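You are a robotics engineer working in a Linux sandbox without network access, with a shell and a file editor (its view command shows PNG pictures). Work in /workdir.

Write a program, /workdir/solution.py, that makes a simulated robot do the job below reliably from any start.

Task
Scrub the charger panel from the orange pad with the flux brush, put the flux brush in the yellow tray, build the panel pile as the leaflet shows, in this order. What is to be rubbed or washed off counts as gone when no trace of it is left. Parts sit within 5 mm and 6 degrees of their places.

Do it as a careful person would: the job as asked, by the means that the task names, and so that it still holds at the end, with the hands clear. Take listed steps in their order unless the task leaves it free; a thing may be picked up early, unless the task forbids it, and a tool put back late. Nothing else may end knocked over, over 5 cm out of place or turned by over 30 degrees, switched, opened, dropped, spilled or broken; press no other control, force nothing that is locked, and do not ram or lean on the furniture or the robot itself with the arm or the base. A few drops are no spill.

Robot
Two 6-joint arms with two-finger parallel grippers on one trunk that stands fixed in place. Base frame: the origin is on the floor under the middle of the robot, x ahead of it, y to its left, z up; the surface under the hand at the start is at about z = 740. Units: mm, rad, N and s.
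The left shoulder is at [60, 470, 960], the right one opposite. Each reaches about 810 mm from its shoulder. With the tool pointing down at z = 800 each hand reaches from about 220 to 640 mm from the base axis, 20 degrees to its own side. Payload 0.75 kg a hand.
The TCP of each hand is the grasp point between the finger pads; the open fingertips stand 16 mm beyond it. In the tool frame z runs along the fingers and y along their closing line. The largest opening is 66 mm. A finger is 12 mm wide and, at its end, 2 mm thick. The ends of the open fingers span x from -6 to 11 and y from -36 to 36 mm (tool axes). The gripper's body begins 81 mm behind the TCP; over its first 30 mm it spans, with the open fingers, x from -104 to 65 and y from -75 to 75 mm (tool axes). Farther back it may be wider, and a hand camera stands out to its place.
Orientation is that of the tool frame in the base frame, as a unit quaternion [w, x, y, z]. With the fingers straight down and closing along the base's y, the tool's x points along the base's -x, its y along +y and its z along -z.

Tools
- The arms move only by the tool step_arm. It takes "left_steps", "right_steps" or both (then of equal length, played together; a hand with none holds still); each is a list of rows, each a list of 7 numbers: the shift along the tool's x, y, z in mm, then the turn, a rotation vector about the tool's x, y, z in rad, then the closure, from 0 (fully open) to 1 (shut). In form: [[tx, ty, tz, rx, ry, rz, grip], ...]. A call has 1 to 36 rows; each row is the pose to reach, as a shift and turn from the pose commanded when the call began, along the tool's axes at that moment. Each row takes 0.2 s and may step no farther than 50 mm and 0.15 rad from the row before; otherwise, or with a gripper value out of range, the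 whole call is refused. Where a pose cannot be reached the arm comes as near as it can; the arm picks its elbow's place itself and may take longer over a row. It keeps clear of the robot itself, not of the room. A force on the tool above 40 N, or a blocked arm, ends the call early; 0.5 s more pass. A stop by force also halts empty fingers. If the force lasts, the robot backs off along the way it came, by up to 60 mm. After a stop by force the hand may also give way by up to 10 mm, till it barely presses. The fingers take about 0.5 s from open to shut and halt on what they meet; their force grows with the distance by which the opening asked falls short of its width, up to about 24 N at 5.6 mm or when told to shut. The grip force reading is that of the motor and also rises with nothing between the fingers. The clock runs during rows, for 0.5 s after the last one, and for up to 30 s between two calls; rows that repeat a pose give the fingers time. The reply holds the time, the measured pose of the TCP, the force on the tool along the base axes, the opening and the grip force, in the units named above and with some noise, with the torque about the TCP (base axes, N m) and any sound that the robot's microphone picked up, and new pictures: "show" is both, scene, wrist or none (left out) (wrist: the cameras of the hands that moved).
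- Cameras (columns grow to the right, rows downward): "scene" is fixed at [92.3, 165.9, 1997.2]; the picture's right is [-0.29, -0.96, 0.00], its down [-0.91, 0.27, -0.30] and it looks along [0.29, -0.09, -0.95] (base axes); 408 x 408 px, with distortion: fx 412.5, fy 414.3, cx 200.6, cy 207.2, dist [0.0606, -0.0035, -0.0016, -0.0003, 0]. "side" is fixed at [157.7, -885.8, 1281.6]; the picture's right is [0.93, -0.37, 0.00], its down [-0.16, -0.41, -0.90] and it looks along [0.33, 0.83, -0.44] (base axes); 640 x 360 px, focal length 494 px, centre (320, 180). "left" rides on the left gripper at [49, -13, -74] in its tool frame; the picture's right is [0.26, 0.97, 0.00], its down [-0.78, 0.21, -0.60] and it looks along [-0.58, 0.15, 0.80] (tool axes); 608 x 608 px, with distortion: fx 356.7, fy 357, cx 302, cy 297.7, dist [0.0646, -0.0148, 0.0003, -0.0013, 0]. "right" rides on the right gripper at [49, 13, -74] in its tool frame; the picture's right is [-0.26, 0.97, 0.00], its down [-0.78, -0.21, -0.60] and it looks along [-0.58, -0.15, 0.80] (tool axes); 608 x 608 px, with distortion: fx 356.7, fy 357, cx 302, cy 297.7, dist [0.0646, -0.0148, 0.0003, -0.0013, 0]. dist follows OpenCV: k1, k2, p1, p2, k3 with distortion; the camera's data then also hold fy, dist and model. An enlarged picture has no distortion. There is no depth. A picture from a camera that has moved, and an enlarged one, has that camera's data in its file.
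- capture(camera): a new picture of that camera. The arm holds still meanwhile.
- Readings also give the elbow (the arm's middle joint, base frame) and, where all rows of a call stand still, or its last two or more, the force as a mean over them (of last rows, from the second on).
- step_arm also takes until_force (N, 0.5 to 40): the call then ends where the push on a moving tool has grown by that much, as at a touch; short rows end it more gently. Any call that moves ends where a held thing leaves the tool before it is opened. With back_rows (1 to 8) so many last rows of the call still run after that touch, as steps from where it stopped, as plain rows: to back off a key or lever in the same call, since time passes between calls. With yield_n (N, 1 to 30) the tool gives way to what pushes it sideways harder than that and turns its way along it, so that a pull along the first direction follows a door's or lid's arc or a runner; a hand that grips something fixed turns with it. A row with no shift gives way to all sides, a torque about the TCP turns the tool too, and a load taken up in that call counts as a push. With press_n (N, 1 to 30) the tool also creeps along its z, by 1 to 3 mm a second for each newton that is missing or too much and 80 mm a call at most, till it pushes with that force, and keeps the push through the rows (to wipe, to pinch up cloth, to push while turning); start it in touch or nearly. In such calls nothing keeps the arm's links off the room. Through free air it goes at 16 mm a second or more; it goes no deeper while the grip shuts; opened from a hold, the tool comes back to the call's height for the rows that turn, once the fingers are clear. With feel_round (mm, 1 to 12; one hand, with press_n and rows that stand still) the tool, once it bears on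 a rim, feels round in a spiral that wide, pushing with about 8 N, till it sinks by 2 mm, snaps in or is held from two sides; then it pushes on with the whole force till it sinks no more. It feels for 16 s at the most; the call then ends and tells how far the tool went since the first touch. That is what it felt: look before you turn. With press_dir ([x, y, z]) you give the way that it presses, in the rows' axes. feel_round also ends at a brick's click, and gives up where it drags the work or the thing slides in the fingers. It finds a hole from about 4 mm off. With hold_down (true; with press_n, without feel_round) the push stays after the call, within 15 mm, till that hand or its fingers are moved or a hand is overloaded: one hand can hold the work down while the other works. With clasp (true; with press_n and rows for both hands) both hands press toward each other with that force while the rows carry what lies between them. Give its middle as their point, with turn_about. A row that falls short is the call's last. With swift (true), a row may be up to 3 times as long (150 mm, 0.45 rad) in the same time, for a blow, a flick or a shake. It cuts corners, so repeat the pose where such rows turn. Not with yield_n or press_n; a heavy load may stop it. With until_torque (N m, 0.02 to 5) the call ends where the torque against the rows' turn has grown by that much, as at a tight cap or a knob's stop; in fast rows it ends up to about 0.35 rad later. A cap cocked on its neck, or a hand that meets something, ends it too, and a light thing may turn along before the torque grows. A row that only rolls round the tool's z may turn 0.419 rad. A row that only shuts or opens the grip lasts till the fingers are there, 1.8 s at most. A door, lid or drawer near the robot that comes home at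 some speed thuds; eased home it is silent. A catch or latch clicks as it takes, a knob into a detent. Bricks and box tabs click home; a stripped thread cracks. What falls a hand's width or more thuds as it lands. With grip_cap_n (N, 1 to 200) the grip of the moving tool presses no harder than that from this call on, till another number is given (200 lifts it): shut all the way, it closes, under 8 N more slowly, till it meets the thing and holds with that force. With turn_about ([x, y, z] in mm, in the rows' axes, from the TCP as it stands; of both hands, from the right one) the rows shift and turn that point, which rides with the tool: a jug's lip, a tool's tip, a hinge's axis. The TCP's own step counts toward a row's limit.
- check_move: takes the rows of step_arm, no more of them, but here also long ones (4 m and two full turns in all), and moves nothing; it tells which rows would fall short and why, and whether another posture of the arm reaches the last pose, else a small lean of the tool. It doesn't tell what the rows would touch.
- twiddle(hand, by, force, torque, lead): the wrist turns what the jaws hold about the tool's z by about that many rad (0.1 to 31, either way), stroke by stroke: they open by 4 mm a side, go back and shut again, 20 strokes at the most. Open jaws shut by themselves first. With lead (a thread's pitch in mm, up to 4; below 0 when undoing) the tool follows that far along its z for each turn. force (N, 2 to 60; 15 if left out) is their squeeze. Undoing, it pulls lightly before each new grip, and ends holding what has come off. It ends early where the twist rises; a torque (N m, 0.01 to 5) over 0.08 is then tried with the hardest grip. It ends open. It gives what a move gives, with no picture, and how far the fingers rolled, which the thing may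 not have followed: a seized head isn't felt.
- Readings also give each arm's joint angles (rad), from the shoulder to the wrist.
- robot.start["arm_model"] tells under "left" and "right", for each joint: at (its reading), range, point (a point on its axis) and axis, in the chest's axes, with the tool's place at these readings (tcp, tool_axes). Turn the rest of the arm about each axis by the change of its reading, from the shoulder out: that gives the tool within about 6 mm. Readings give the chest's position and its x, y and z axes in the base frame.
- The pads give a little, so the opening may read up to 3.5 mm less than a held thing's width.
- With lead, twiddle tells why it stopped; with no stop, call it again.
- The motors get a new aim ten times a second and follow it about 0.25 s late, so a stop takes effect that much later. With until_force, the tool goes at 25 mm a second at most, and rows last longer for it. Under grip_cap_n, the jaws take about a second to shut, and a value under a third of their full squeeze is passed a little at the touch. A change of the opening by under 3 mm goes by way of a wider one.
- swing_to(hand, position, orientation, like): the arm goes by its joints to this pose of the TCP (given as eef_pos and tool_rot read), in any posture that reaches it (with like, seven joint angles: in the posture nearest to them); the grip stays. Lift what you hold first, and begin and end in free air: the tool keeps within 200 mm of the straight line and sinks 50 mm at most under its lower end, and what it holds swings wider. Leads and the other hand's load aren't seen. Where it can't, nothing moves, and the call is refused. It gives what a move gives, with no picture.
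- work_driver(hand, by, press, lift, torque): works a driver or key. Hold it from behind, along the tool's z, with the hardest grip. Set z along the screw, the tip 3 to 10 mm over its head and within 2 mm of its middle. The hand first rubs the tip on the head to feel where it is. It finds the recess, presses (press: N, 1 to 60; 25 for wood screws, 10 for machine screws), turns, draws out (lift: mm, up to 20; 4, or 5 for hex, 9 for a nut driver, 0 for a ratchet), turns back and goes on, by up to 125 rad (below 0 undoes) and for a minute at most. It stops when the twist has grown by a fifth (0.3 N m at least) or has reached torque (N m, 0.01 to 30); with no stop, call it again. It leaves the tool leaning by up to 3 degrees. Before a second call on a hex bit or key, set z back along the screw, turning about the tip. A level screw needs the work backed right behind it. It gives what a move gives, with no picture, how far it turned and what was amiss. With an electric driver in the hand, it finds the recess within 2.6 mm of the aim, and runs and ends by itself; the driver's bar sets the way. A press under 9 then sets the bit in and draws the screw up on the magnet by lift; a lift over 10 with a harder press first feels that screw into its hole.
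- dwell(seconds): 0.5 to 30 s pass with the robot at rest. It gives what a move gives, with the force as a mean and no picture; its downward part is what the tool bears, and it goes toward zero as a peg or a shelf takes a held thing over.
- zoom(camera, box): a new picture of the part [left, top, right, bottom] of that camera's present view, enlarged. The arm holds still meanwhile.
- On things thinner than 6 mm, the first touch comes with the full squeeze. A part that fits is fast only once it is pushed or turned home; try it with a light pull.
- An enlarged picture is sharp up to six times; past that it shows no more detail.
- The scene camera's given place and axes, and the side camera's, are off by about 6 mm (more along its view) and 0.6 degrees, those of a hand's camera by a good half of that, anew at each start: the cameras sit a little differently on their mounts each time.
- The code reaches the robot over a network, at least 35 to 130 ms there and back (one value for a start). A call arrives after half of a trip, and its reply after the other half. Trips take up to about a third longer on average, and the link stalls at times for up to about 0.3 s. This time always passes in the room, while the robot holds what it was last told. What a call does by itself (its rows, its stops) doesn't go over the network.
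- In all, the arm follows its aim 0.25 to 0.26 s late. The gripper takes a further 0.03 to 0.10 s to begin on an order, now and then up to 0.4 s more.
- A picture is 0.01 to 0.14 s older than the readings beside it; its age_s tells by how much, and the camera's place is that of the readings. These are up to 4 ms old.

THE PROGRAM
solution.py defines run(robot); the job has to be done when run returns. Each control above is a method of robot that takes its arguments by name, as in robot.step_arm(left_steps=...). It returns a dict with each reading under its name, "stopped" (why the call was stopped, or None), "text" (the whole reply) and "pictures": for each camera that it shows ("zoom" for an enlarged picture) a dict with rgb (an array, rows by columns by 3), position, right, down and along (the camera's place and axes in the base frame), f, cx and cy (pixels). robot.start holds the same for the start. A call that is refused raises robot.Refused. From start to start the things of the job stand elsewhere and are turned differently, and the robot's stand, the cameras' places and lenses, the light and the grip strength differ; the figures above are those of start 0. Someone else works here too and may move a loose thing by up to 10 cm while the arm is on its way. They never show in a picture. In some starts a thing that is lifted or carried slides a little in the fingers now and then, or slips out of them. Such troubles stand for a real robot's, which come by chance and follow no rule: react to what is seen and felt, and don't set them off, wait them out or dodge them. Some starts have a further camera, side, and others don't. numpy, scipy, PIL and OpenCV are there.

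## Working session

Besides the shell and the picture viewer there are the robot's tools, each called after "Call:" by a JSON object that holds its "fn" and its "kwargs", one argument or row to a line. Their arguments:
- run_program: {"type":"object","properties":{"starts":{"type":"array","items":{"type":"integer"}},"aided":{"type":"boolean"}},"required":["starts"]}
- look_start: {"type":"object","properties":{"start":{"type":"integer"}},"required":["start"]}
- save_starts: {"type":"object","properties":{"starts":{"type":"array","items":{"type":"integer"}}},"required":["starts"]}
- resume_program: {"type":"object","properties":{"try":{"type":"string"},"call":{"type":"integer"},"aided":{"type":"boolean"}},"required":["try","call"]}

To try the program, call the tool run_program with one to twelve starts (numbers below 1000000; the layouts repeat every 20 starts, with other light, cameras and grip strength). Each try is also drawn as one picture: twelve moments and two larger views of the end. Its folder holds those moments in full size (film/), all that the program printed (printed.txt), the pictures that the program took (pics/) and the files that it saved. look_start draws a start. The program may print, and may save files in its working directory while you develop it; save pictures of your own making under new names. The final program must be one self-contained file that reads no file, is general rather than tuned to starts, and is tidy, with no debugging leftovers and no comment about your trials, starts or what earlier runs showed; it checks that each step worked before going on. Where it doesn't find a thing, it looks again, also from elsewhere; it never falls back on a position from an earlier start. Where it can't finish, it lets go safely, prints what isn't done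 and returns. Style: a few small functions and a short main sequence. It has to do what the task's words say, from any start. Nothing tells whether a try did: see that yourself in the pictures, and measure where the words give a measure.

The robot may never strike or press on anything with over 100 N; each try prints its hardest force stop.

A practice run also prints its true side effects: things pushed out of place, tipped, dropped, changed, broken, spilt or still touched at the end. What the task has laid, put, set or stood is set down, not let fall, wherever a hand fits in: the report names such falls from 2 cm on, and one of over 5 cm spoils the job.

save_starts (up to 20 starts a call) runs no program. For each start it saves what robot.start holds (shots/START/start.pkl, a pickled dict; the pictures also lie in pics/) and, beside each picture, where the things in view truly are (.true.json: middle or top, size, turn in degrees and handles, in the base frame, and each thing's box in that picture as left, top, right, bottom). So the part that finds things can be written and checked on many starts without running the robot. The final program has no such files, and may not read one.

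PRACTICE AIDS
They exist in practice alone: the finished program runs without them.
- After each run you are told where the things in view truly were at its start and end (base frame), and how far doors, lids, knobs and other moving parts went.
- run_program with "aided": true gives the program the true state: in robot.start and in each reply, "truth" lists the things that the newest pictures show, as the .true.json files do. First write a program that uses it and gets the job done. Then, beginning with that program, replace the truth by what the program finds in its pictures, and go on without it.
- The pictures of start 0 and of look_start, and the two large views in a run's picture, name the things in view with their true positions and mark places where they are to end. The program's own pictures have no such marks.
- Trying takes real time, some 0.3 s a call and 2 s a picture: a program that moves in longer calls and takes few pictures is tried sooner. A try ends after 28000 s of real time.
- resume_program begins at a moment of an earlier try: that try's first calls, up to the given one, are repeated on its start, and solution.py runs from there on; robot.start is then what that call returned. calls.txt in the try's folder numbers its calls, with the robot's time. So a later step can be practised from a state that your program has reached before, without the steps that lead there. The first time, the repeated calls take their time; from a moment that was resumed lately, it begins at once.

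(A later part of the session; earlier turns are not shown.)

View /workdir/pics/m0.png

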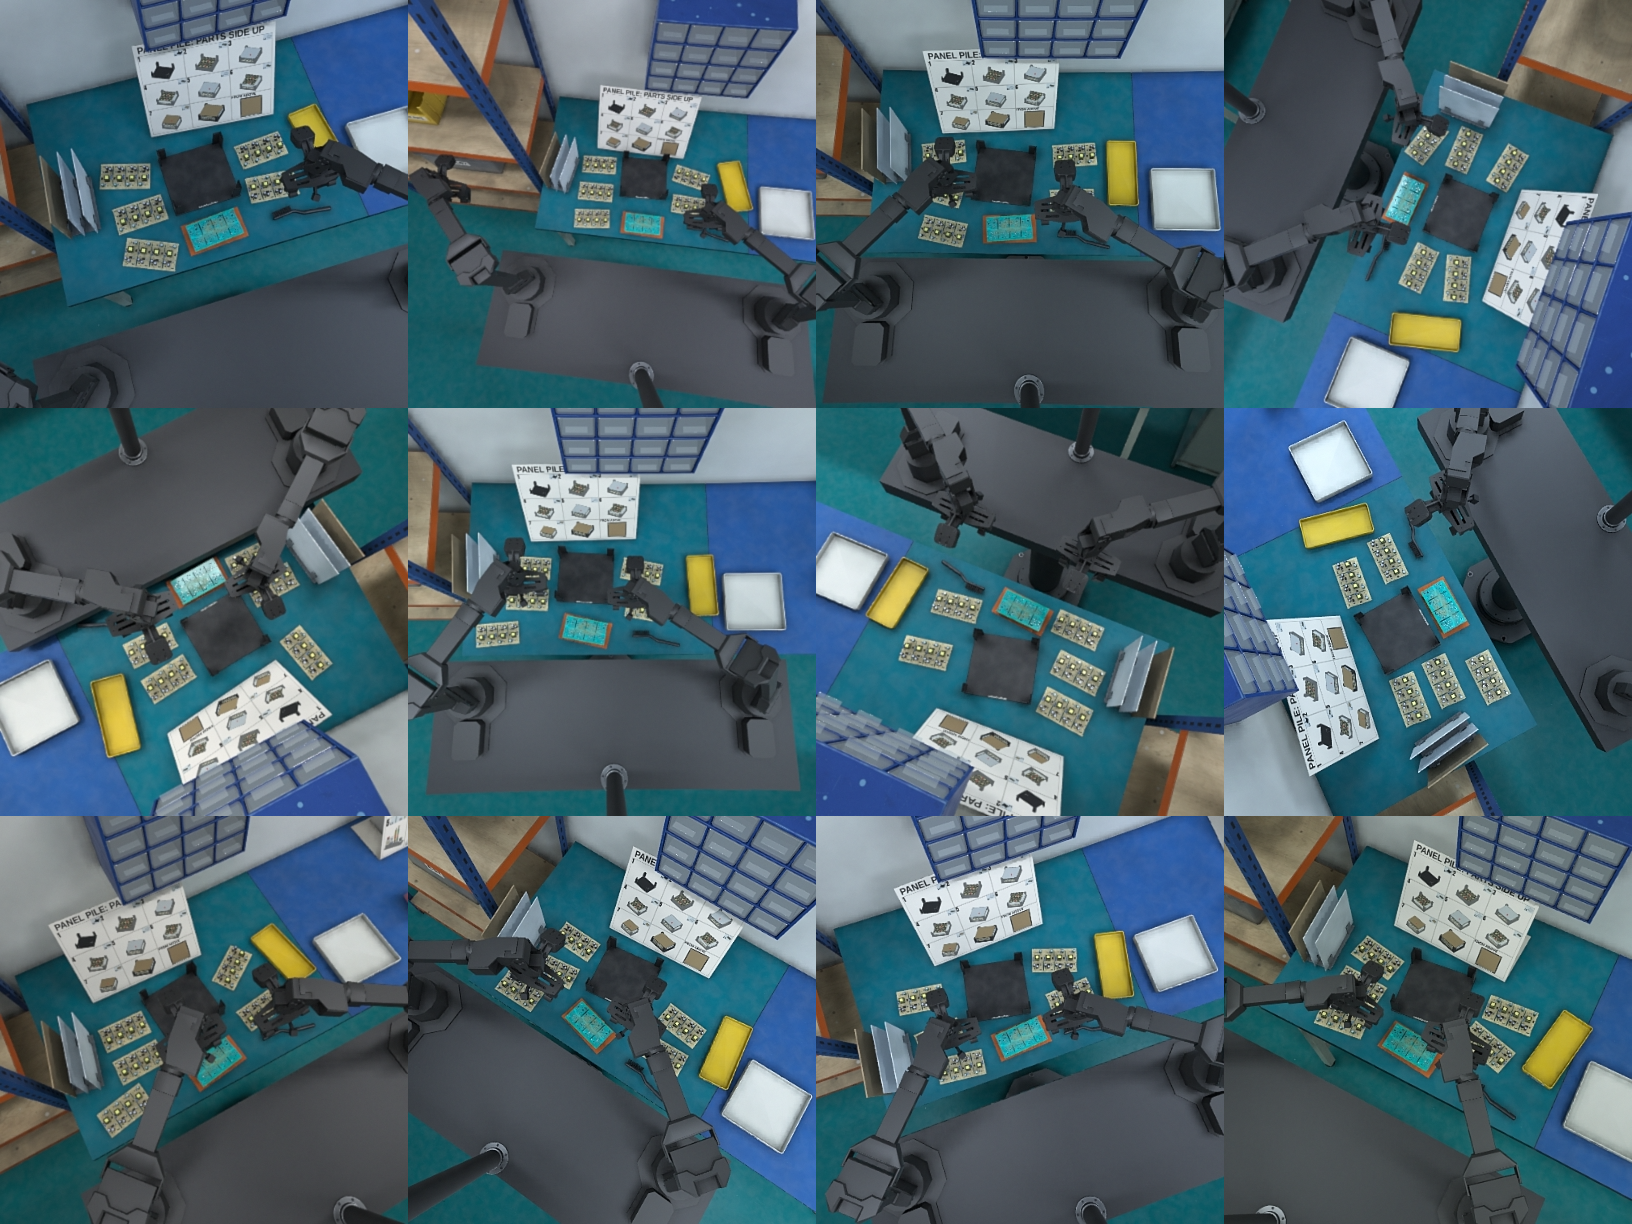

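View /workdir/pics/m1.png

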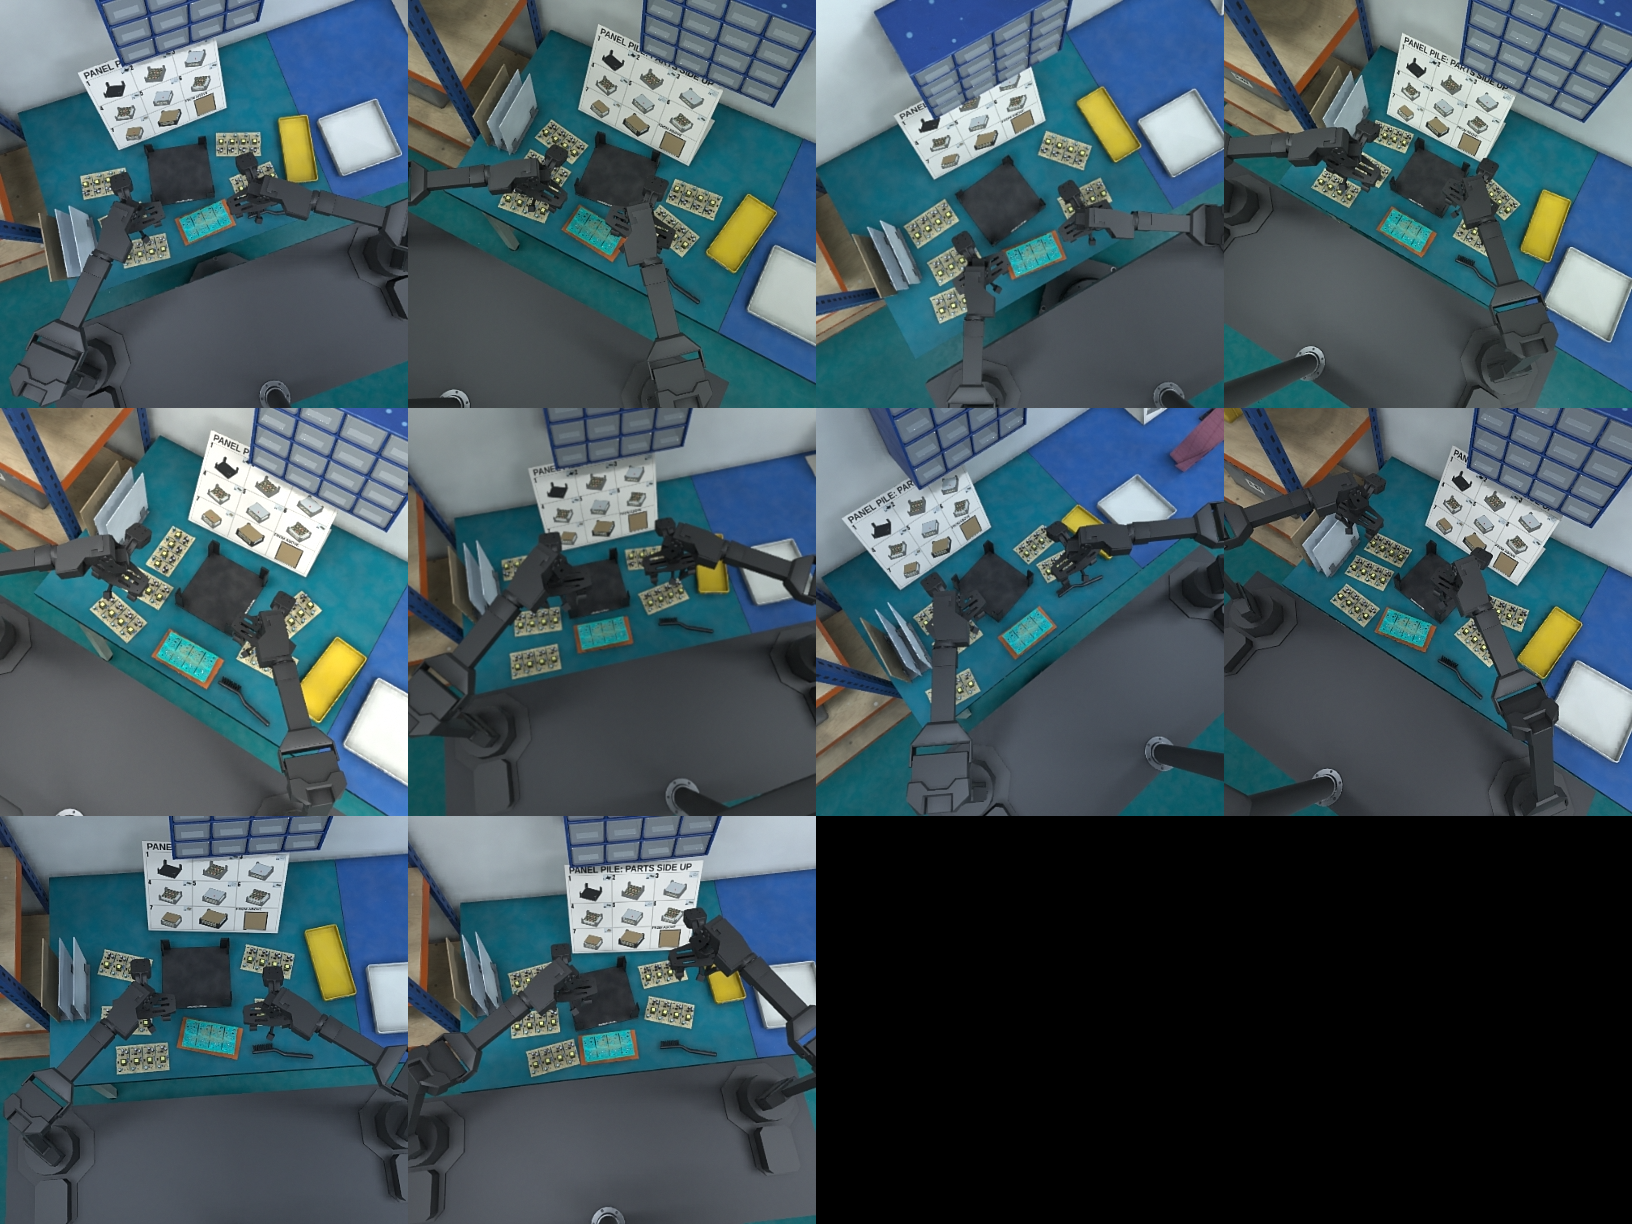

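```bash
cd /workdir && cat > solution.py <<'E'
import numpy as np, cv2
def proj(p,X):
    d=np.array(X,float)-p['position']; z=d@p['along']
    return np.array([p['cx']+p['f']*(d@p['right'])/z,p['cy']+p['f']*(d@p['down'])/z])
def run(robot):
    print([m for m in dir(robot) if not m.startswith('__')])
    def z(cam,box):
        r=robot.zoom(camera=cam,box=[int(b) for b in box]); p=r['pictures']['zoom']
        print(cam,box,p['rgb'].shape,{k:v for k,v in p.items() if k!='rgb'}); return r
    r=z('scene',[130,25,280,145]); print(r['text'])
    z('scene',[135,45,205,115]); z('scene',[175,40,245,110]); z('scene',[205,35,275,105]); z('scene',[145,80,215,150]); z('scene',[205,65,275,135])
    z('scene',[180,195,250,265])
    z('scene',[150,125,250,225])
    z('scene',[110,185,180,255])
    z('scene',[30,145,130,245])
    z('side',[390,55,570,235])
    z('side',[220,160,320,260])
    z('side',[240,60,340,160])
    z('side',[300,200,400,300])
    z('side',[250,235,350,335])
    z('side',[275,130,410,230])
    z('right',[290,380,560,608])
    z('right',[230,160,410,290])
    z('right',[100,60,350,200])
    z('right',[440,0,608,170])
E
```

```text
(no output)
```

Call:
{"fn": "run_program", "kwargs": {
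  "starts": [0],
  "aided": true
}}

```text
start 0: the program ran to its end; ended at 3 s after 20 calls; force stops 0; side effects: none; picture: runs/002_start0/film.png
truly, at the start (base frame, mm): flux brush middle [371.0, -242.0, 747.0], turned 96.0 degrees; charger panel middle [389.0, 37.0, 754.0], turned 95.0 degrees; yellow tray top [585.0, -382.0, 744.0], turned -83.0 degrees; panel carrier middle [575.0, 34.0, 778.0], turned -89.0 degrees; charger panel middle [477.0, -185.0, 749.0], turned 85.0 degrees; charger panel middle [608.0, -192.0, 749.0], turned -86.0 degrees; separator sheet middle [588.0, 379.0, 838.0], turned -2.0 degrees; charger panel middle [375.0, 246.0, 749.0], turned 67.0 degrees; charger panel middle [509.0, 246.0, 749.0], turned -88.0 degrees; separator sheet middle [589.0, 419.0, 838.0], turned -2.0 degrees; charger panel middle [647.0, 261.0, 749.0], turned -106.0 degrees; cardboard cover middle [591.0, 462.0, 838.0], turned -2.0 degrees; orange pad middle [389.0, 37.0, 742.0], turned -87.0 degrees; yellow tray middle [585.0, -382.0, 750.0], turned -83.0 degrees
truly, at the end (base frame, mm): flux brush middle [371.0, -242.0, 747.0], turned 96.0 degrees; charger panel middle [389.0, 37.0, 754.0], turned 95.0 degrees; yellow tray top [585.0, -382.0, 744.0], turned -83.0 degrees; panel carrier middle [575.0, 34.0, 778.0], turned -89.0 degrees; charger panel middle [477.0, -185.0, 749.0], turned 85.0 degrees; charger panel middle [608.0, -192.0, 749.0], turned -86.0 degrees; separator sheet middle [588.0, 379.0, 838.0], turned -2.0 degrees; charger panel middle [375.0, 246.0, 749.0], turned 67.0 degrees; charger panel middle [509.0, 246.0, 749.0], turned -88.0 degrees; separator sheet middle [589.0, 419.0, 838.0], turned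 -2.0 degrees; charger panel middle [647.0, 261.0, 749.0], turned -106.0 degrees; cardboard cover middle [591.0, 462.0, 838.0], turned -2.0 degrees; orange pad middle [389.0, 37.0, 742.0], turned -87.0 degrees; yellow tray middle [585.0, -382.0, 750.0], turned -83.0 degrees
cy': 250.0, 'age_s': 0.087}
side [220, 160, 320, 260] (360, 640, 3) {'position': array([ 157.7, -885.8, 1281.6]), 'right': array([ 0.93  , -0.3676,  0.    ]), 'down': array([-0.1631, -0.4125, -0.8962]), 'along': array([ 0.3295,  0.8335, -0.4436]), 'f': 1780.4, 'cx': 500.0, 'cy': 72.0, 'age_s': 0.083}
side [240, 60, 340, 160] (360, 640, 3) {'position': array([ 157.7, -885.8, 1281.6]), 'right': array([ 0.93  , -0.3676,  0.    ]), 'down': array([-0.1631, -0.4125, -0.8962]), 'along': array([ 0.3295,  0.8335, -0.4436]), 'f': 1780.4, 'cx': 428.0, 'cy': 432.0, 'age_s': 0.07}
side [300, 200, 400, 300] (360, 640, 3) {'position': array([ 157.7, -885.8, 1281.6]), 'right': array([ 0.93  , -0.3676,  0.    ]), 'down': array([-0.1631, -0.4125, -0.8962]), 'along': array([ 0.3295,  0.8335, -0.4436]), 'f': 1780.4, 'cx': 212.0, 'cy': -72.0, 'age_s': 0.066}
side [250, 235, 350, 335] (360, 640, 3) {'position': array([ 157.7, -885.8, 1281.6]), 'right': array([ 0.93  , -0.3676,  0.    ]), 'down': array([-0.1631, -0.4125, -0.8962]), 'along': array([ 0.3295,  0.8335, -0.4436]), 'f': 1780.4, 'cx': 392.0, 'cy': -198.0, 'age_s': 0.073}
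side [275, 130, 410, 230] (360, 640, 3) {'position': array([ 157.7, -885.8, 1281.6]), 'right': array([ 0.93  , -0.3676,  0.    ]), 'down': array([-0.1631, -0.4125, -0.8962]), 'along': array([ 0.3295,  0.8335, -0.4436]), 'f': 1780.4, 'cx': 239.0, 'cy': 180.0, 'age_s': 0.069}
right [290, 380, 560, 608] (608, 608, 3) {'position': array([ 324.7, -175.8, 1075.8]), 'right': array([ 0.2532,  0.9673, -0.0141]), 'down': array([ 0.7845, -0.1967,  0.5881]), 'along': array([ 0.5661, -0.16  , -0.8087]), 'f': 825.0, 'cx': 27.4, 'cy': -89.3, 'age_s': 0.051}
right [230, 160, 410, 290] (608, 608, 3) {'position': array([ 324.7, -175.8, 1075.8]), 'right': array([ 0.2532,  0.9673, -0.0141]), 'down': array([ 0.7845, -0.1967,  0.5881]), 'along': array([ 0.5661, -0.16  , -0.8087]), 'f': 1209.7, 'cx': 243.3, 'cy': 548.1, 'age_s': 0.024}
right [100, 60, 350, 200] (608, 608, 3) {'position': array([ 324.7, -175.9, 1075.8]), 'right': array([ 0.2532,  0.9673, -0.0141]), 'down': array([ 0.7845, -0.1967,  0.5881]), 'along': array([ 0.5661, -0.16  , -0.8087]), 'f': 885.4, 'cx': 489.3, 'cy': 710.0, 'age_s': 0.03}
right [440, 0, 608, 170] (608, 608, 3) {'position': array([ 324.7, -175.9, 1075.8]), 'right': array([ 0.2532,  0.9673, -0.0141]), 'down': array([ 0.7845, -0.1967,  0.5881]), 'along': array([ 0.5661, -0.16  , -0.8087]), 'f': 1327.8, 'cx': -492.0, 'cy': 1065.0, 'age_s': 0.026}
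```

```bash
cd /workdir && ls runs runs/002_start0 runs/002_start0/*/ && head -c 2500 runs/002_start0/printed.txt; cat runs/002_start0/calls.txt | head -5; cat > mont.py <<'E'
import sys,cv2,numpy as np
def mont(out,files,cols=3,size=520):
    ims=[]
    for f in files:
        i=cv2.imread(f) if isinstance(f,str) else f
        s=size/max(i.shape[:2]); i=cv2.resize(i,None,fx=s,fy=s,interpolation=cv2.INTER_CUBIC if s>1 else cv2.INTER_AREA)
        if isinstance(f,str): cv2.putText(i,f.split('/')[-1][:-4],(3,14),0,0.45,(0,255,255),1)
        ims.append(i)
    H=max(i.shape[0] for i in ims); W=max(i.shape[1] for i in ims)
    ims=[np.pad(i,((0,H-i.shape[0]),(0,W-i.shape[1]),(0,0))) for i in ims]
    while len(ims)%cols: ims.append(np.zeros_like(ims[0]))
    cv2.imwrite(out,np.vstack([np.hstack(ims[r:r+cols]) for r in range(0,len(ims),cols)]))
if __name__=='__main__':
    mont(sys.argv[1],sys.argv[4:],int(sys.argv[2]),int(sys.argv[3]))
E
```

```text
runs:
002_start0

runs/002_start0:
calls.txt
film
film.png
pics
printed.txt
solution.py

runs/002_start0/film/:
00_0s.png
01_0s.png
02_0s.png
03_0s.png
04_0s.png
05_0s.png
06_3s.png
07_3s.png
08_3s.png
09_3s.png
10_3s.png
11_3s.png

runs/002_start0/pics/:
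000_left.json
000_left.png
000_right.json
000_right.png
000_scene.json
000_scene.png
000_side.json
000_side.png
001_zoom.json
001_zoom.png
002_zoom.json
002_zoom.png
003_zoom.json
003_zoom.png
004_zoom.json
004_zoom.png
005_zoom.json
005_zoom.png
006_zoom.json
006_zoom.png
007_zoom.json
007_zoom.png
008_zoom.json
008_zoom.png
009_zoom.json
009_zoom.png
010_zoom.json
010_zoom.png
011_zoom.json
011_zoom.png
012_zoom.json
012_zoom.png
013_zoom.json
013_zoom.png
014_zoom.json
014_zoom.png
015_zoom.json
015_zoom.png
016_zoom.json
016_zoom.png
017_zoom.json
017_zoom.png
018_zoom.json
018_zoom.png
019_zoom.json
019_zoom.png
020_zoom.json
020_zoom.png
['Refused', '_answer', '_n', 'start']
scene [130, 25, 280, 145] (408, 408, 3) {'position': array([  92.3,  165.9, 1997.2]), 'right': array([-0.2868, -0.958 ,  0.    ]), 'down': array([-0.9144,  0.2737, -0.2983]), 'along': array([ 0.2858, -0.0855, -0.9545]), 'f': 1126.6, 'cx': 191.9, 'cy': 532.6, 'age_s': 0.092}
2.73 times; it has an f, cx and cy of its own
scene [135, 45, 205, 115] (408, 408, 3) {'position': array([  92.3,  165.9, 1997.2]), 'right': array([-0.2868, -0.958 ,  0.    ]), 'down': array([-0.9144,  0.2737, -0.2983]), 'along': array([ 0.2858, -0.0855, -0.9545]), 'f': 2419.0, 'cx': 382.4, 'cy': 940.0, 'age_s': 0.088}
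scene [175, 40, 245, 110] (408, 408, 3) {'position': array([  92.3,  165.9, 1997.2]), 'right': array([-0.2868, -0.958 ,  0.    ]), 'down': array([-0.9144,  0.2737, -0.2983]), 'along': array([ 0.2858, -0.0855, -0.9545]), 'f': 2416.2, 'cx': 149.2, 'cy': 967.9, 'age_s': 0.094}
scene [205, 35, 275, 105] (408, 408, 3) {'position': array([  92.3,  165.9, 1997.2]), 'right': array([-0.2868, -0.958 ,  0.    ]), 'down': array([-0.9144,  0.2737, -0.2983]), 'along': array([ 0.2858, -0.0855, -0.9545]), 'f': 2419.0, 'cx': -25.6, 'cy': 996.9, 'age_s': 0.091}
scene [145, 80, 215, 150] (408, 408, 3) {'position': array([  92.3,  165.9, 1997.2]), 'right': array([-0.2868, -0.958 ,  0.    ]), 'down': array([-0.9144,  0.2737, -0.2983]), 'along': array([ 0.2858, -0.0855, -0.9545]), 'f': 2410.6, 'cx': 324.1, 'cy': 737.2, 'age_s': 0.077}
scene [205, 65, 275, 135] (408, 408, 3) {'position': array([  92.3,  165.9, 1997.2]), 'right': array([-0.2868, -0.958 ,  0.    ]), 'down': array([-0.9144,  0.2737, -0.2983]), 'along': array([ 0.2858, -0.0855, -0.9545]), 'f': 2413.4, 'cx': -25.6, 'cy': 823.7, 'age_s': 0.084}
scene [180, 195, 250, 265] (408, 408, 3) {'position': array([  92.3,  165.9, 1997.2]), 'right': array([-0.2868, -0.958 ,  0.    ]), 'down': array([-0.9144,  0.2737, -0.2983]), 'along': array([ 0.2858, -0.0855, -0.9545]), 'f': 2407.8, 'cx': 119.9, 'cy': 71.7, 'age_s': 0.07}
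scene [150, 125, 250, 225] (408, 408, 3) {'position': array([  92.3,  165.9, 1997.2]), 'right': array([-0.2868, -0.958 ,  0.    ]), 'down': array([-0.9144,  0.2737, -0.2983]), 'along': array([ 0.2858, -0.0855, -0.9545]), 'f': 1684.9, 'cx': 206.4, 'cy': 334.3, 'age_s': 0.077}
scene [110, 185, 180, 255] (408, 408, 3) {'position': array([  92.3,  165.9, 1997.2]), 'right': array([-0.2868, -0.958 ,  0.    ]), 'down': array([-0.9144,  0.2737, -0.2983]), 'along': array([ 0.2858, -0.0855, -0.9541 0.1 s zoom
2 0.3 s zoom
3 0.4 s zoom
4 0.5 s zoom
5 0.7 s zoom
```

```bash
cd /workdir && P=runs/002_start0/pics; python3 mont.py pics/a.png 3 560 $P/00[1-6]_zoom.png; python3 mont.py pics/b.png 3 560 $P/00[7-9]_zoom.png $P/010_zoom.png $P/01[2-6]_zoom.png;  python3 mont.py pics/c.png 2 700 $P/01[7-9]_zoom.png $P/020_zoom.png
```

```text
(no output)
```

View /workdir/pics/a.png

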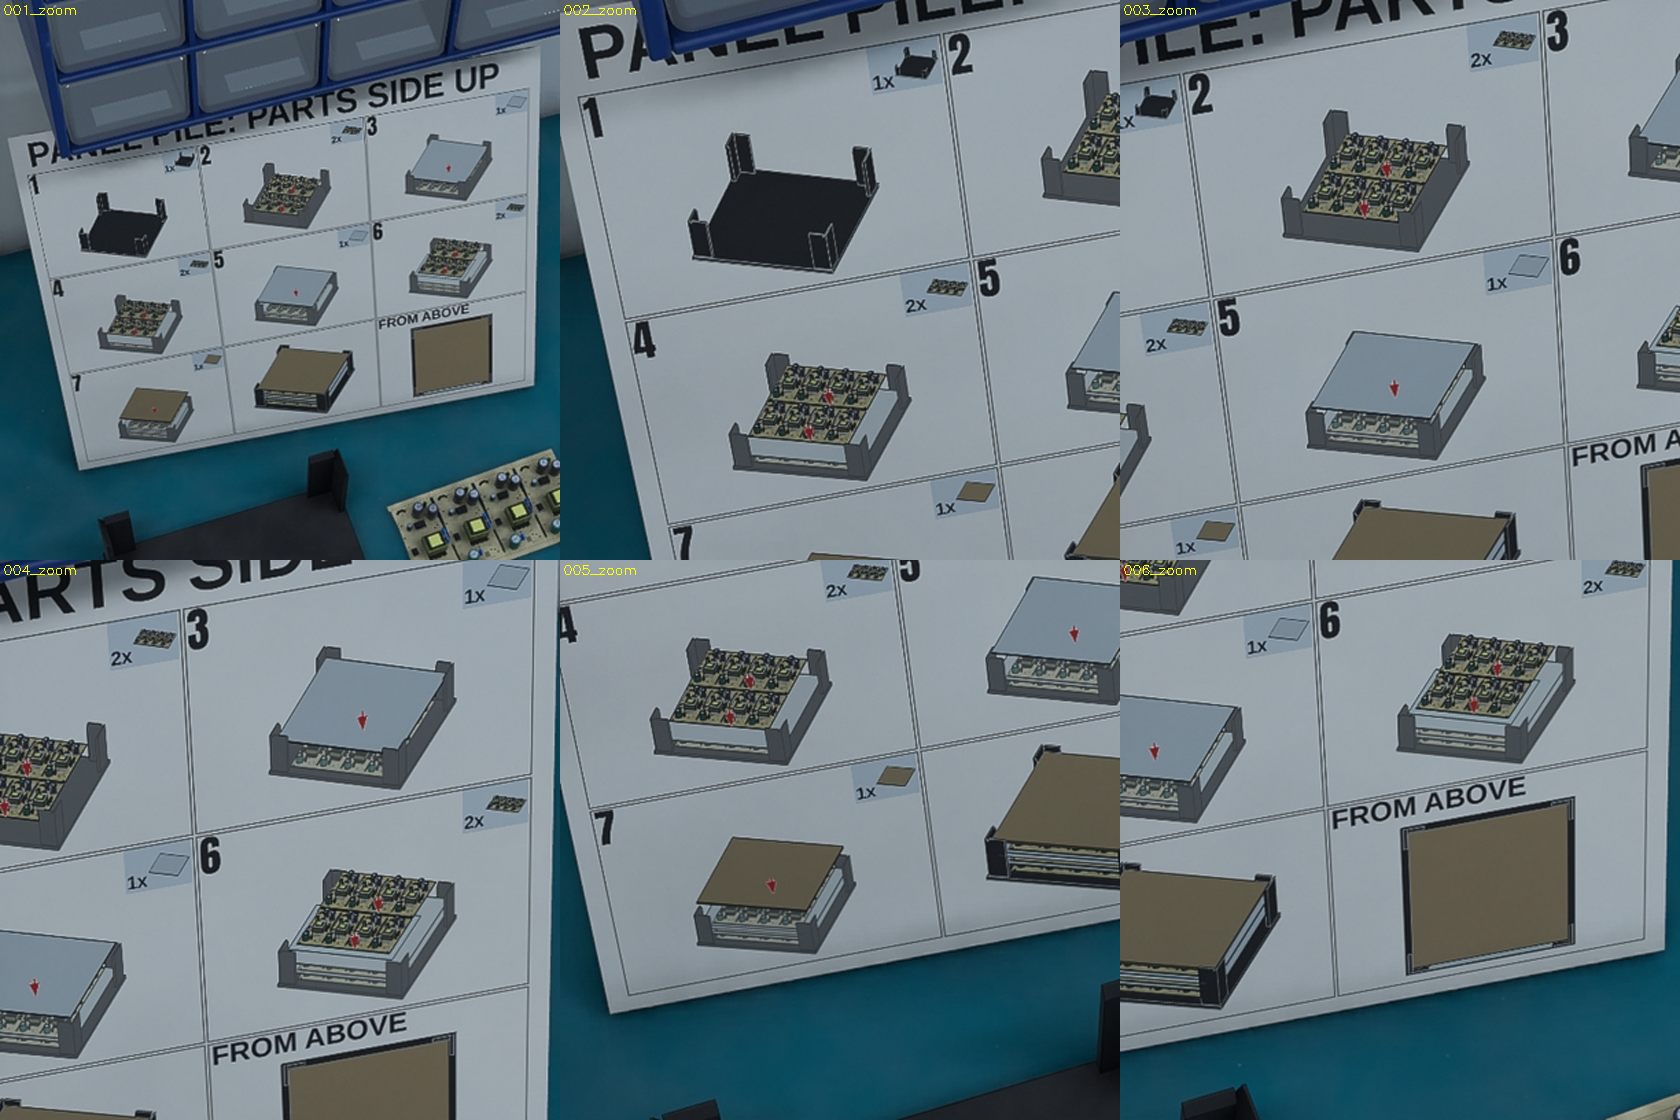

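View /workdir/pics/b.png

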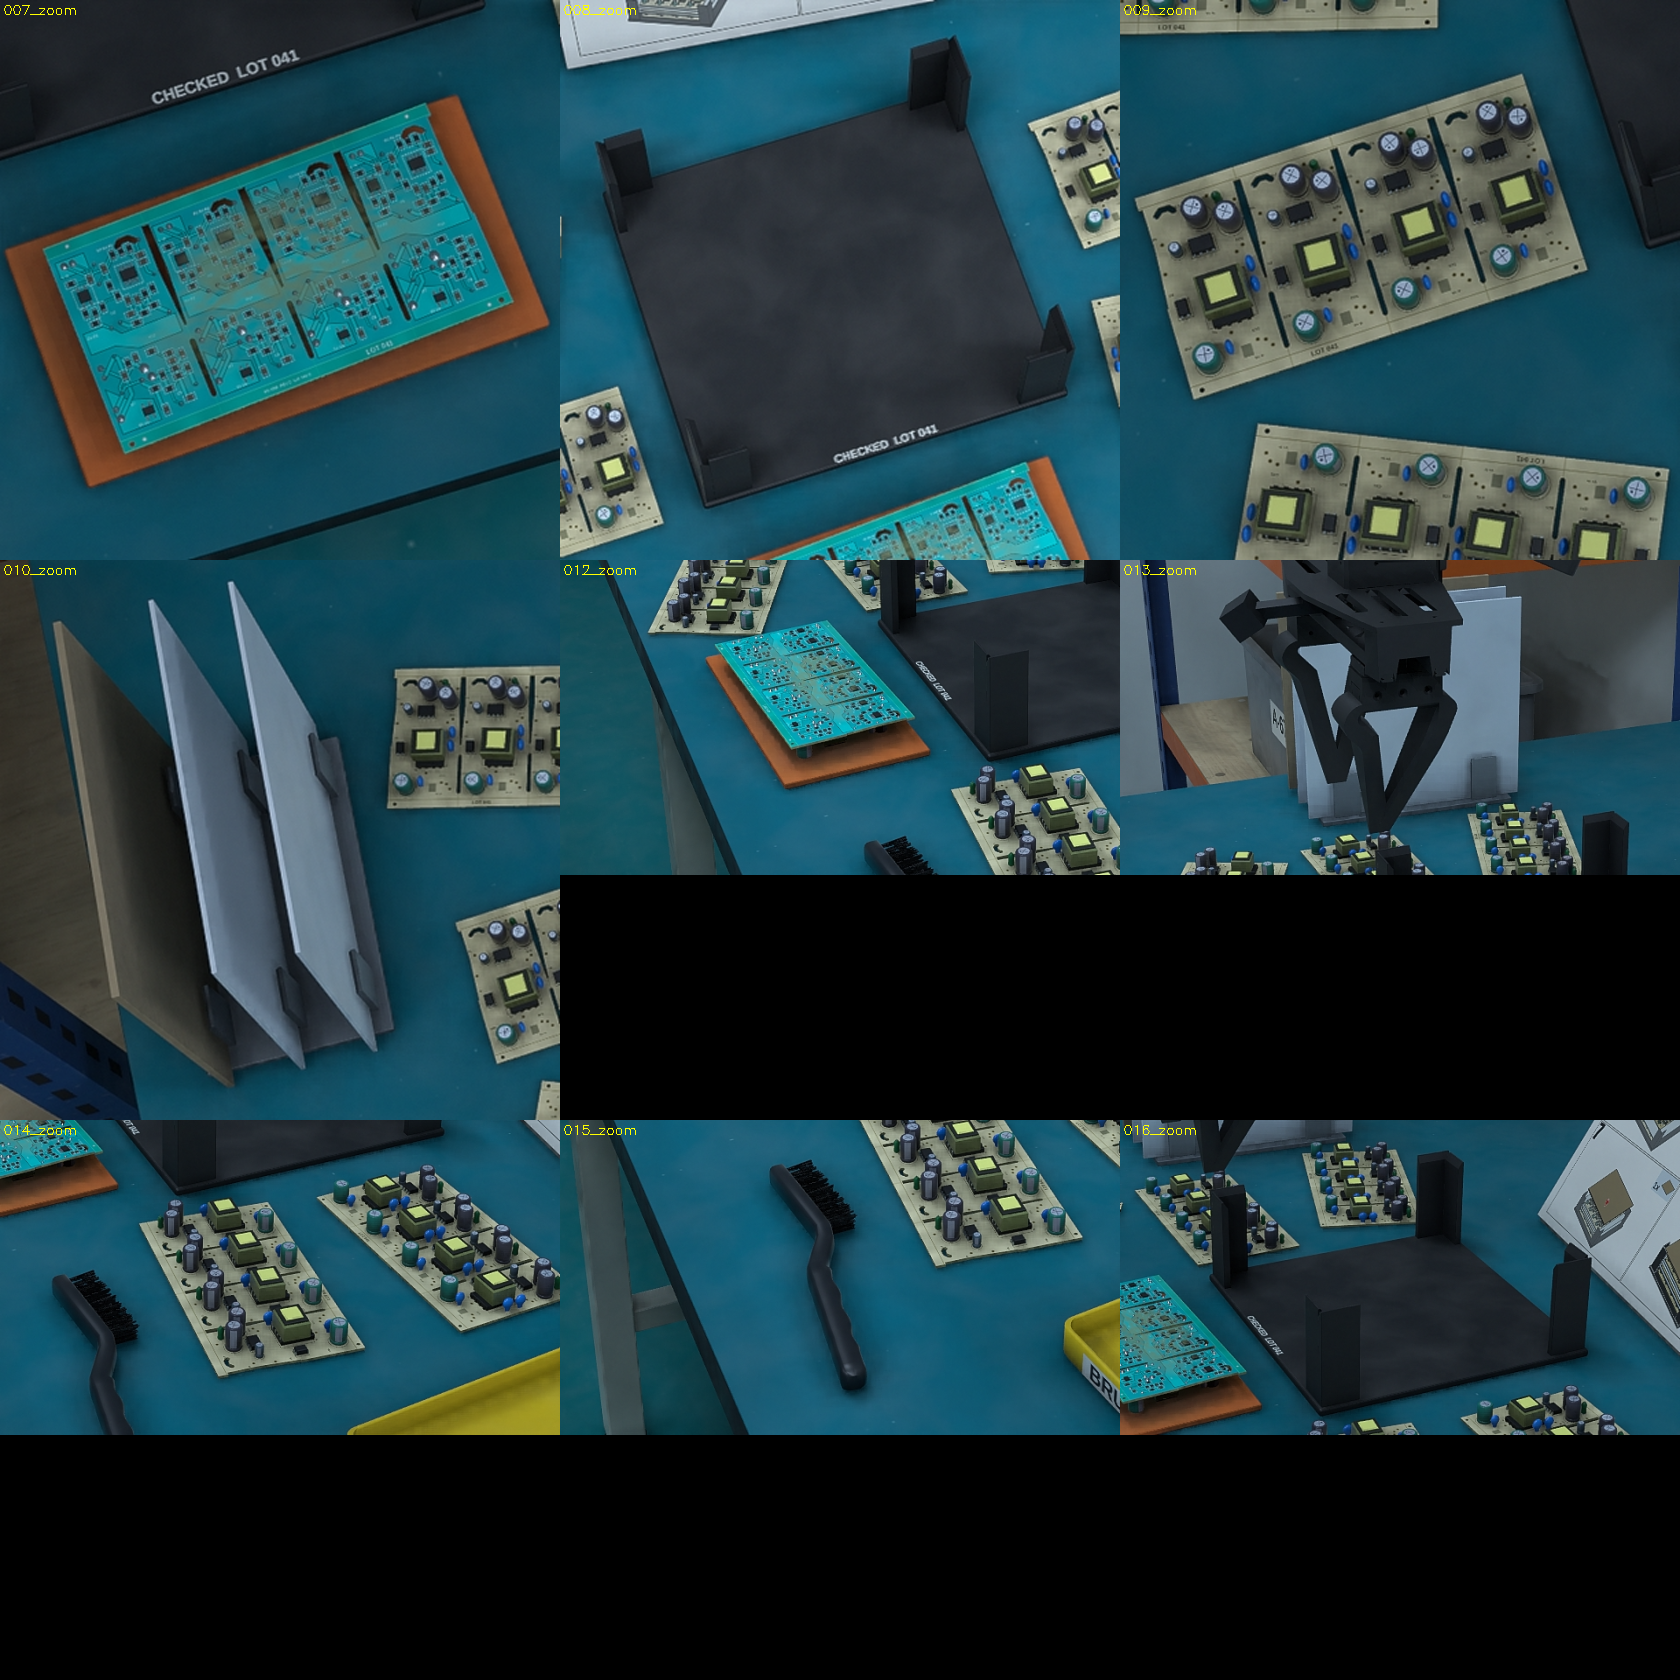

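View /workdir/pics/c.png

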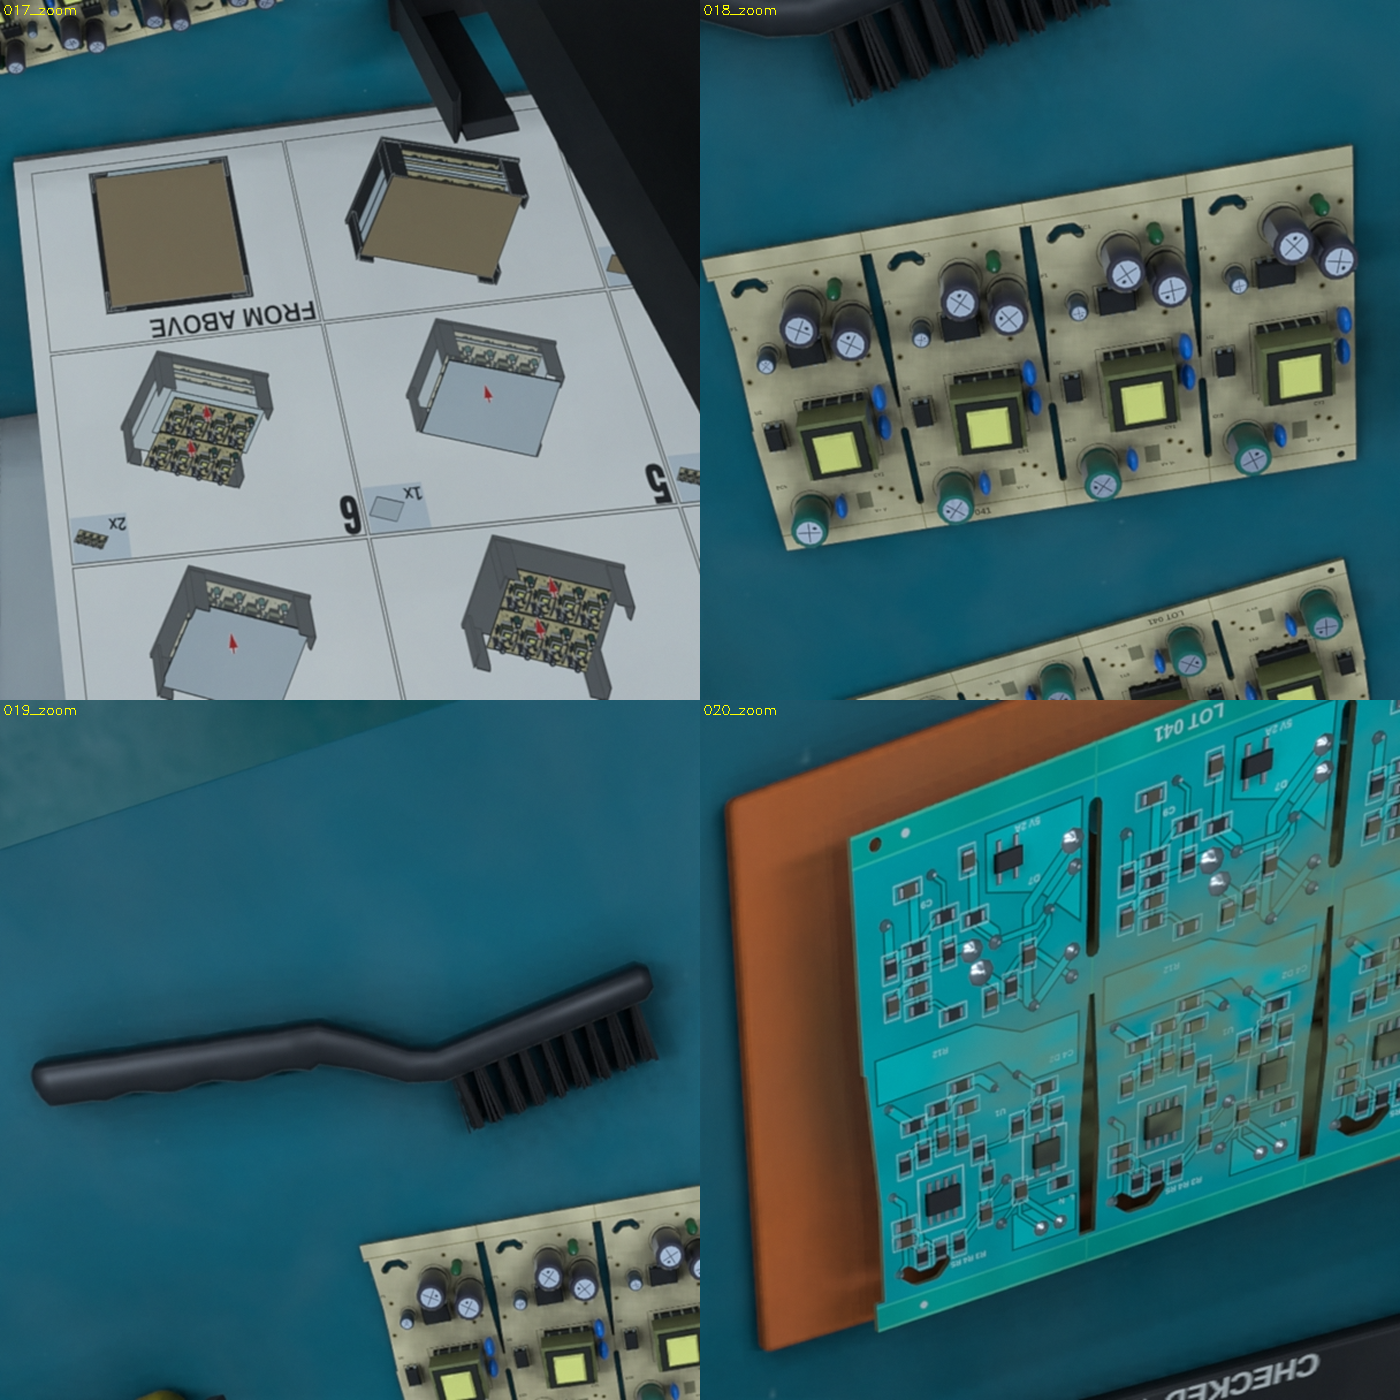

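```bash
mkdir -p /workdir/dev && cd /workdir && cat > dev/kin.py <<'E'
import numpy as np, cv2
from scipy.spatial.transform import Rotation
SIDE = {'left': 1.0, 'right': -1.0}
UPPER, CRANK, FORE, HAND = 305.85, 0.19595, 300.0, 199.7
LIMITS = np.array([[-3.05, 3.05], [-1.81, 1.22], [0.035, 3.10], [-3.05, 3.05], [-1.83, 2.19], [-3.05, 3.05]])
def rx(a): c,s=np.cos(a),np.sin(a); return np.array([[1,0,0],[0,c,-s],[0,s,c]])
def ry(a): c,s=np.cos(a),np.sin(a); return np.array([[c,0,s],[0,1,0],[-s,0,c]])
def rz(a): c,s=np.cos(a),np.sin(a); return np.array([[c,-s,0],[s,c,0],[0,0,1]])
def pose(p=(0,0,0),R=None):
    T=np.eye(4); T[:3,3]=p
    if R is not None: T[:3,:3]=R
    return T
def inv(T): return pose(-T[:3,:3].T@T[:3,3],T[:3,:3].T)
def rotvec(R): return Rotation.from_matrix(R).as_rotvec()
def rot(v): return cv2.Rodrigues(np.asarray(v,float))[0]
def chain(hand,q):
    m=-SIDE[hand]; S=np.array([60,470*SIDE[hand],960.]); A=rz(m*q[0])
    E=S+UPPER*(A@ry(q[1]+CRANK))[:,2]; F=A@ry(q[1]+q[2]); W=E+FORE*F[:,2]
    R=F@rz(m*q[3])@ry(q[4])@rz(m*q[5])
    return S,E,W,pose(W+HAND*R[:,2],R)
def fk(hand,q): return chain(hand,q)[3]
def ik(hand,T):
    m=-SIDE[hand]; d=T[:3,3]-HAND*T[:3,2]-[60,470*SIDE[hand],960]
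    az=np.arctan2(d[1],d[0]); L=np.linalg.norm(d)
    c=(L*L-UPPER**2-FORE**2)/(2*UPPER*FORE)
    if abs(c)>1: return []
    b=np.arccos(c); q1=np.arccos(d[2]/L)-np.arctan2(FORE*np.sin(b),UPPER+FORE*c)-CRANK; q2=b+CRANK
    M=(rz(az)@ry(q1+q2)).T@T[:3,:3]; out=[]
    for s in (1,-1):
        q=np.array([m*az,q1,q2,m*np.arctan2(s*M[1,2],s*M[0,2]),s*np.arccos(np.clip(M[2,2],-1,1)),m*np.arctan2(s*M[2,1],-s*M[2,0])])
        if np.all(q>=LIMITS[:,0]) and np.all(q<=LIMITS[:,1]): out.append(q)
    return out
def read_pose(r,hand):
    w,x,y,z=r[hand+'_tool_rot']; return pose(r[hand+'_eef_pos'],Rotation.from_quat([x,y,z,w]).as_matrix())
def read_q(r,hand): return np.delete(np.array(r[hand+'_joint angles']),2)
def quat(T):
    x,y,z,w=Rotation.from_matrix(T[:3,:3]).as_quat(); return [float(w),float(x),float(y),float(z)]
E
python3 - <<'E'
import sys; sys.path.insert(0,'dev')
from kin import *
import pickle
np.set_printoptions(precision=3,suppress=True,linewidth=150)
for s in range(0,20,3):
    d=pickle.load(open(f'shots/{s}/start.pkl','rb'))
    for h in SIDE:
        q=np.delete(d['arm_model'][h]['at'],2); T=read_pose(d,h); D=inv(T)@fk(h,q)
        p=d['pictures'][h]; C=inv(T)@pose(p['position'],np.c_[p['right'],p['down'],p['along']])
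        print(s,h,D[:3,3],rotvec(D[:3,:3]),ik(h,T)[0]-q,C[:3,3],rotvec(C[:3,:3]),p['f'],p['cx'],p['cy'])
E
cat > solution.py <<'E'
import sys,os
def run(robot):
    print(os.getcwd(),os.path.exists('/workdir/dev/kin.py'),sys.version,os.cpu_count())
E
```

```text
0 left [ 0.075  0.101 -0.116] [ 0.001 -0.     0.002] [ 0.001 -0.001  0.001 -0.001 -0.001  0.003] [ 48.138 -12.305 -73.943] [-0.543 -0.419  1.266] 356.7 302.0 297.7
0 right [-0.073 -0.089 -0.089] [-0.     0.001 -0.001] [ 0.001 -0.     0.001 -0.001 -0.001  0.001] [ 47.938  12.7   -73.986] [-0.447 -0.581  1.761] 356.7 302.0 297.7
3 left [ 0.239 -0.149 -0.142] [-0.  0. -0.] [-0.001  0.     0.    -0.    -0.001 -0.001] [ 49.436 -13.803 -74.182] [-0.545 -0.419  1.263] 356.7 302.0 297.7
3 right [-0.123 -0.005 -0.225] [ 0.     0.001 -0.001] [ 0.001 -0.001  0.002 -0.001 -0.002  0.002] [ 48.639  12.6   -73.924] [-0.449 -0.582  1.759] 356.7 302.0 297.7
6 left [ 0.133  0.216 -0.037] [ 0.001  0.002 -0.   ] [ 0.001  0.001 -0.001 -0.002 -0.     0.001] [ 48.337 -13.356 -73.908] [-0.541 -0.417  1.265] 356.7 302.0 297.7
6 right [ 0.019  0.083 -0.07 ] [-0.001  0.002 -0.001] [ 0.001 -0.001  0.001 -0.002 -0.001  0.001] [ 48.543  12.104 -73.963] [-0.446 -0.58   1.761] 356.7 302.0 297.7
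9 left [-0.05  -0.03  -0.202] [-0.     0.001  0.001] [ 0.001 -0.001  0.002 -0.001 -0.002  0.001] [ 49.04  -13.402 -74.275] [-0.543 -0.417  1.263] 356.7 302.0 297.7
9 right [ 0.286  0.125 -0.063] [0.001 0.002 0.001] [-0.001 -0.001  0.002 -0.    -0.003 -0.001] [ 49.362  12.902 -73.814] [-0.445 -0.583  1.759] 356.7 302.0 297.7
12 left [ 0.114  0.053 -0.03 ] [0.002 0.    0.001] [ 0.001  0.001 -0.001 -0.001  0.001  0.002] [ 48.166 -13.201 -74.135] [-0.543 -0.419  1.263] 356.7 302.0 297.7
12 right [ 0.21  0.21 -0.17] [0.    0.001 0.   ] [-0.    -0.001  0.003 -0.    -0.002 -0.001] [ 48.363  12.453 -73.799] [-0.448 -0.582  1.759] 356.7 302.0 297.7
15 left [ 0.039  0.174 -0.118] [0.    0.001 0.001] [ 0.001  0.     0.    -0.001 -0.001  0.002] [ 49.266 -12.709 -73.965] [-0.545 -0.417  1.266] 356.7 302.0 297.7
15 right [ 0.227  0.109 -0.137] [-0.001  0.002 -0.001] [ 0.    -0.     0.001 -0.002 -0.001  0.002] [ 49.238  12.961 -73.796] [-0.448 -0.579  1.76 ] 356.7 302.0 297.7
18 left [0.062 0.016 0.03 ] [-0.001  0.001  0.001] [-0.    -0.001  0.001  0.    -0.001  0.001] [ 49.164 -12.157 -73.84 ] [-0.545 -0.419  1.264] 356.7 302.0 297.7
18 right [ 0.001  0.021 -0.094] [-0.     0.001 -0.   ] [ 0.    -0.     0.001 -0.001 -0.001  0.001] [ 48.585  13.306 -73.781] [-0.449 -0.583  1.759] 356.7 302.0 297.7
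```

Call:
{"fn": "run_program", "kwargs": {
  "starts": [0]
}}

```text
start 0: the program ran to its end; ended at 0 s after 0 calls; force stops 0; side effects: none; picture: runs/003_start0/film.png
truly, at the start (base frame, mm): flux brush middle [371.0, -242.0, 747.0], turned 96.0 degrees; charger panel middle [389.0, 37.0, 754.0], turned 95.0 degrees; yellow tray top [585.0, -382.0, 744.0], turned -83.0 degrees; panel carrier middle [575.0, 34.0, 778.0], turned -89.0 degrees; charger panel middle [477.0, -185.0, 749.0], turned 85.0 degrees; charger panel middle [608.0, -192.0, 749.0], turned -86.0 degrees; separator sheet middle [588.0, 379.0, 838.0], turned -2.0 degrees; charger panel middle [375.0, 246.0, 749.0], turned 67.0 degrees; charger panel middle [509.0, 246.0, 749.0], turned -88.0 degrees; separator sheet middle [589.0, 419.0, 838.0], turned -2.0 degrees; charger panel middle [647.0, 261.0, 749.0], turned -106.0 degrees; cardboard cover middle [591.0, 462.0, 838.0], turned -2.0 degrees; orange pad middle [389.0, 37.0, 742.0], turned -87.0 degrees; yellow tray middle [585.0, -382.0, 750.0], turned -83.0 degrees
truly, at the end (base frame, mm): flux brush middle [371.0, -242.0, 747.0], turned 96.0 degrees; charger panel middle [389.0, 37.0, 754.0], turned 95.0 degrees; yellow tray top [585.0, -382.0, 744.0], turned -83.0 degrees; panel carrier middle [575.0, 34.0, 778.0], turned -89.0 degrees; charger panel middle [477.0, -185.0, 749.0], turned 85.0 degrees; charger panel middle [608.0, -192.0, 749.0], turned -86.0 degrees; separator sheet middle [588.0, 379.0, 838.0], turned -2.0 degrees; charger panel middle [375.0, 246.0, 749.0], turned 67.0 degrees; charger panel middle [509.0, 246.0, 749.0], turned -88.0 degrees; separator sheet middle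 [589.0, 419.0, 838.0], turned -2.0 degrees; charger panel middle [647.0, 261.0, 749.0], turned -106.0 degrees; cardboard cover middle [591.0, 462.0, 838.0], turned -2.0 degrees; orange pad middle [389.0, 37.0, 742.0], turned -87.0 degrees; yellow tray middle [585.0, -382.0, 750.0], turned -83.0 degrees
/workdir/runs/003_start0 True 3.13.15 (main, Aug  5 2026, 12:25:43) [GCC 15.3.0] 2
```

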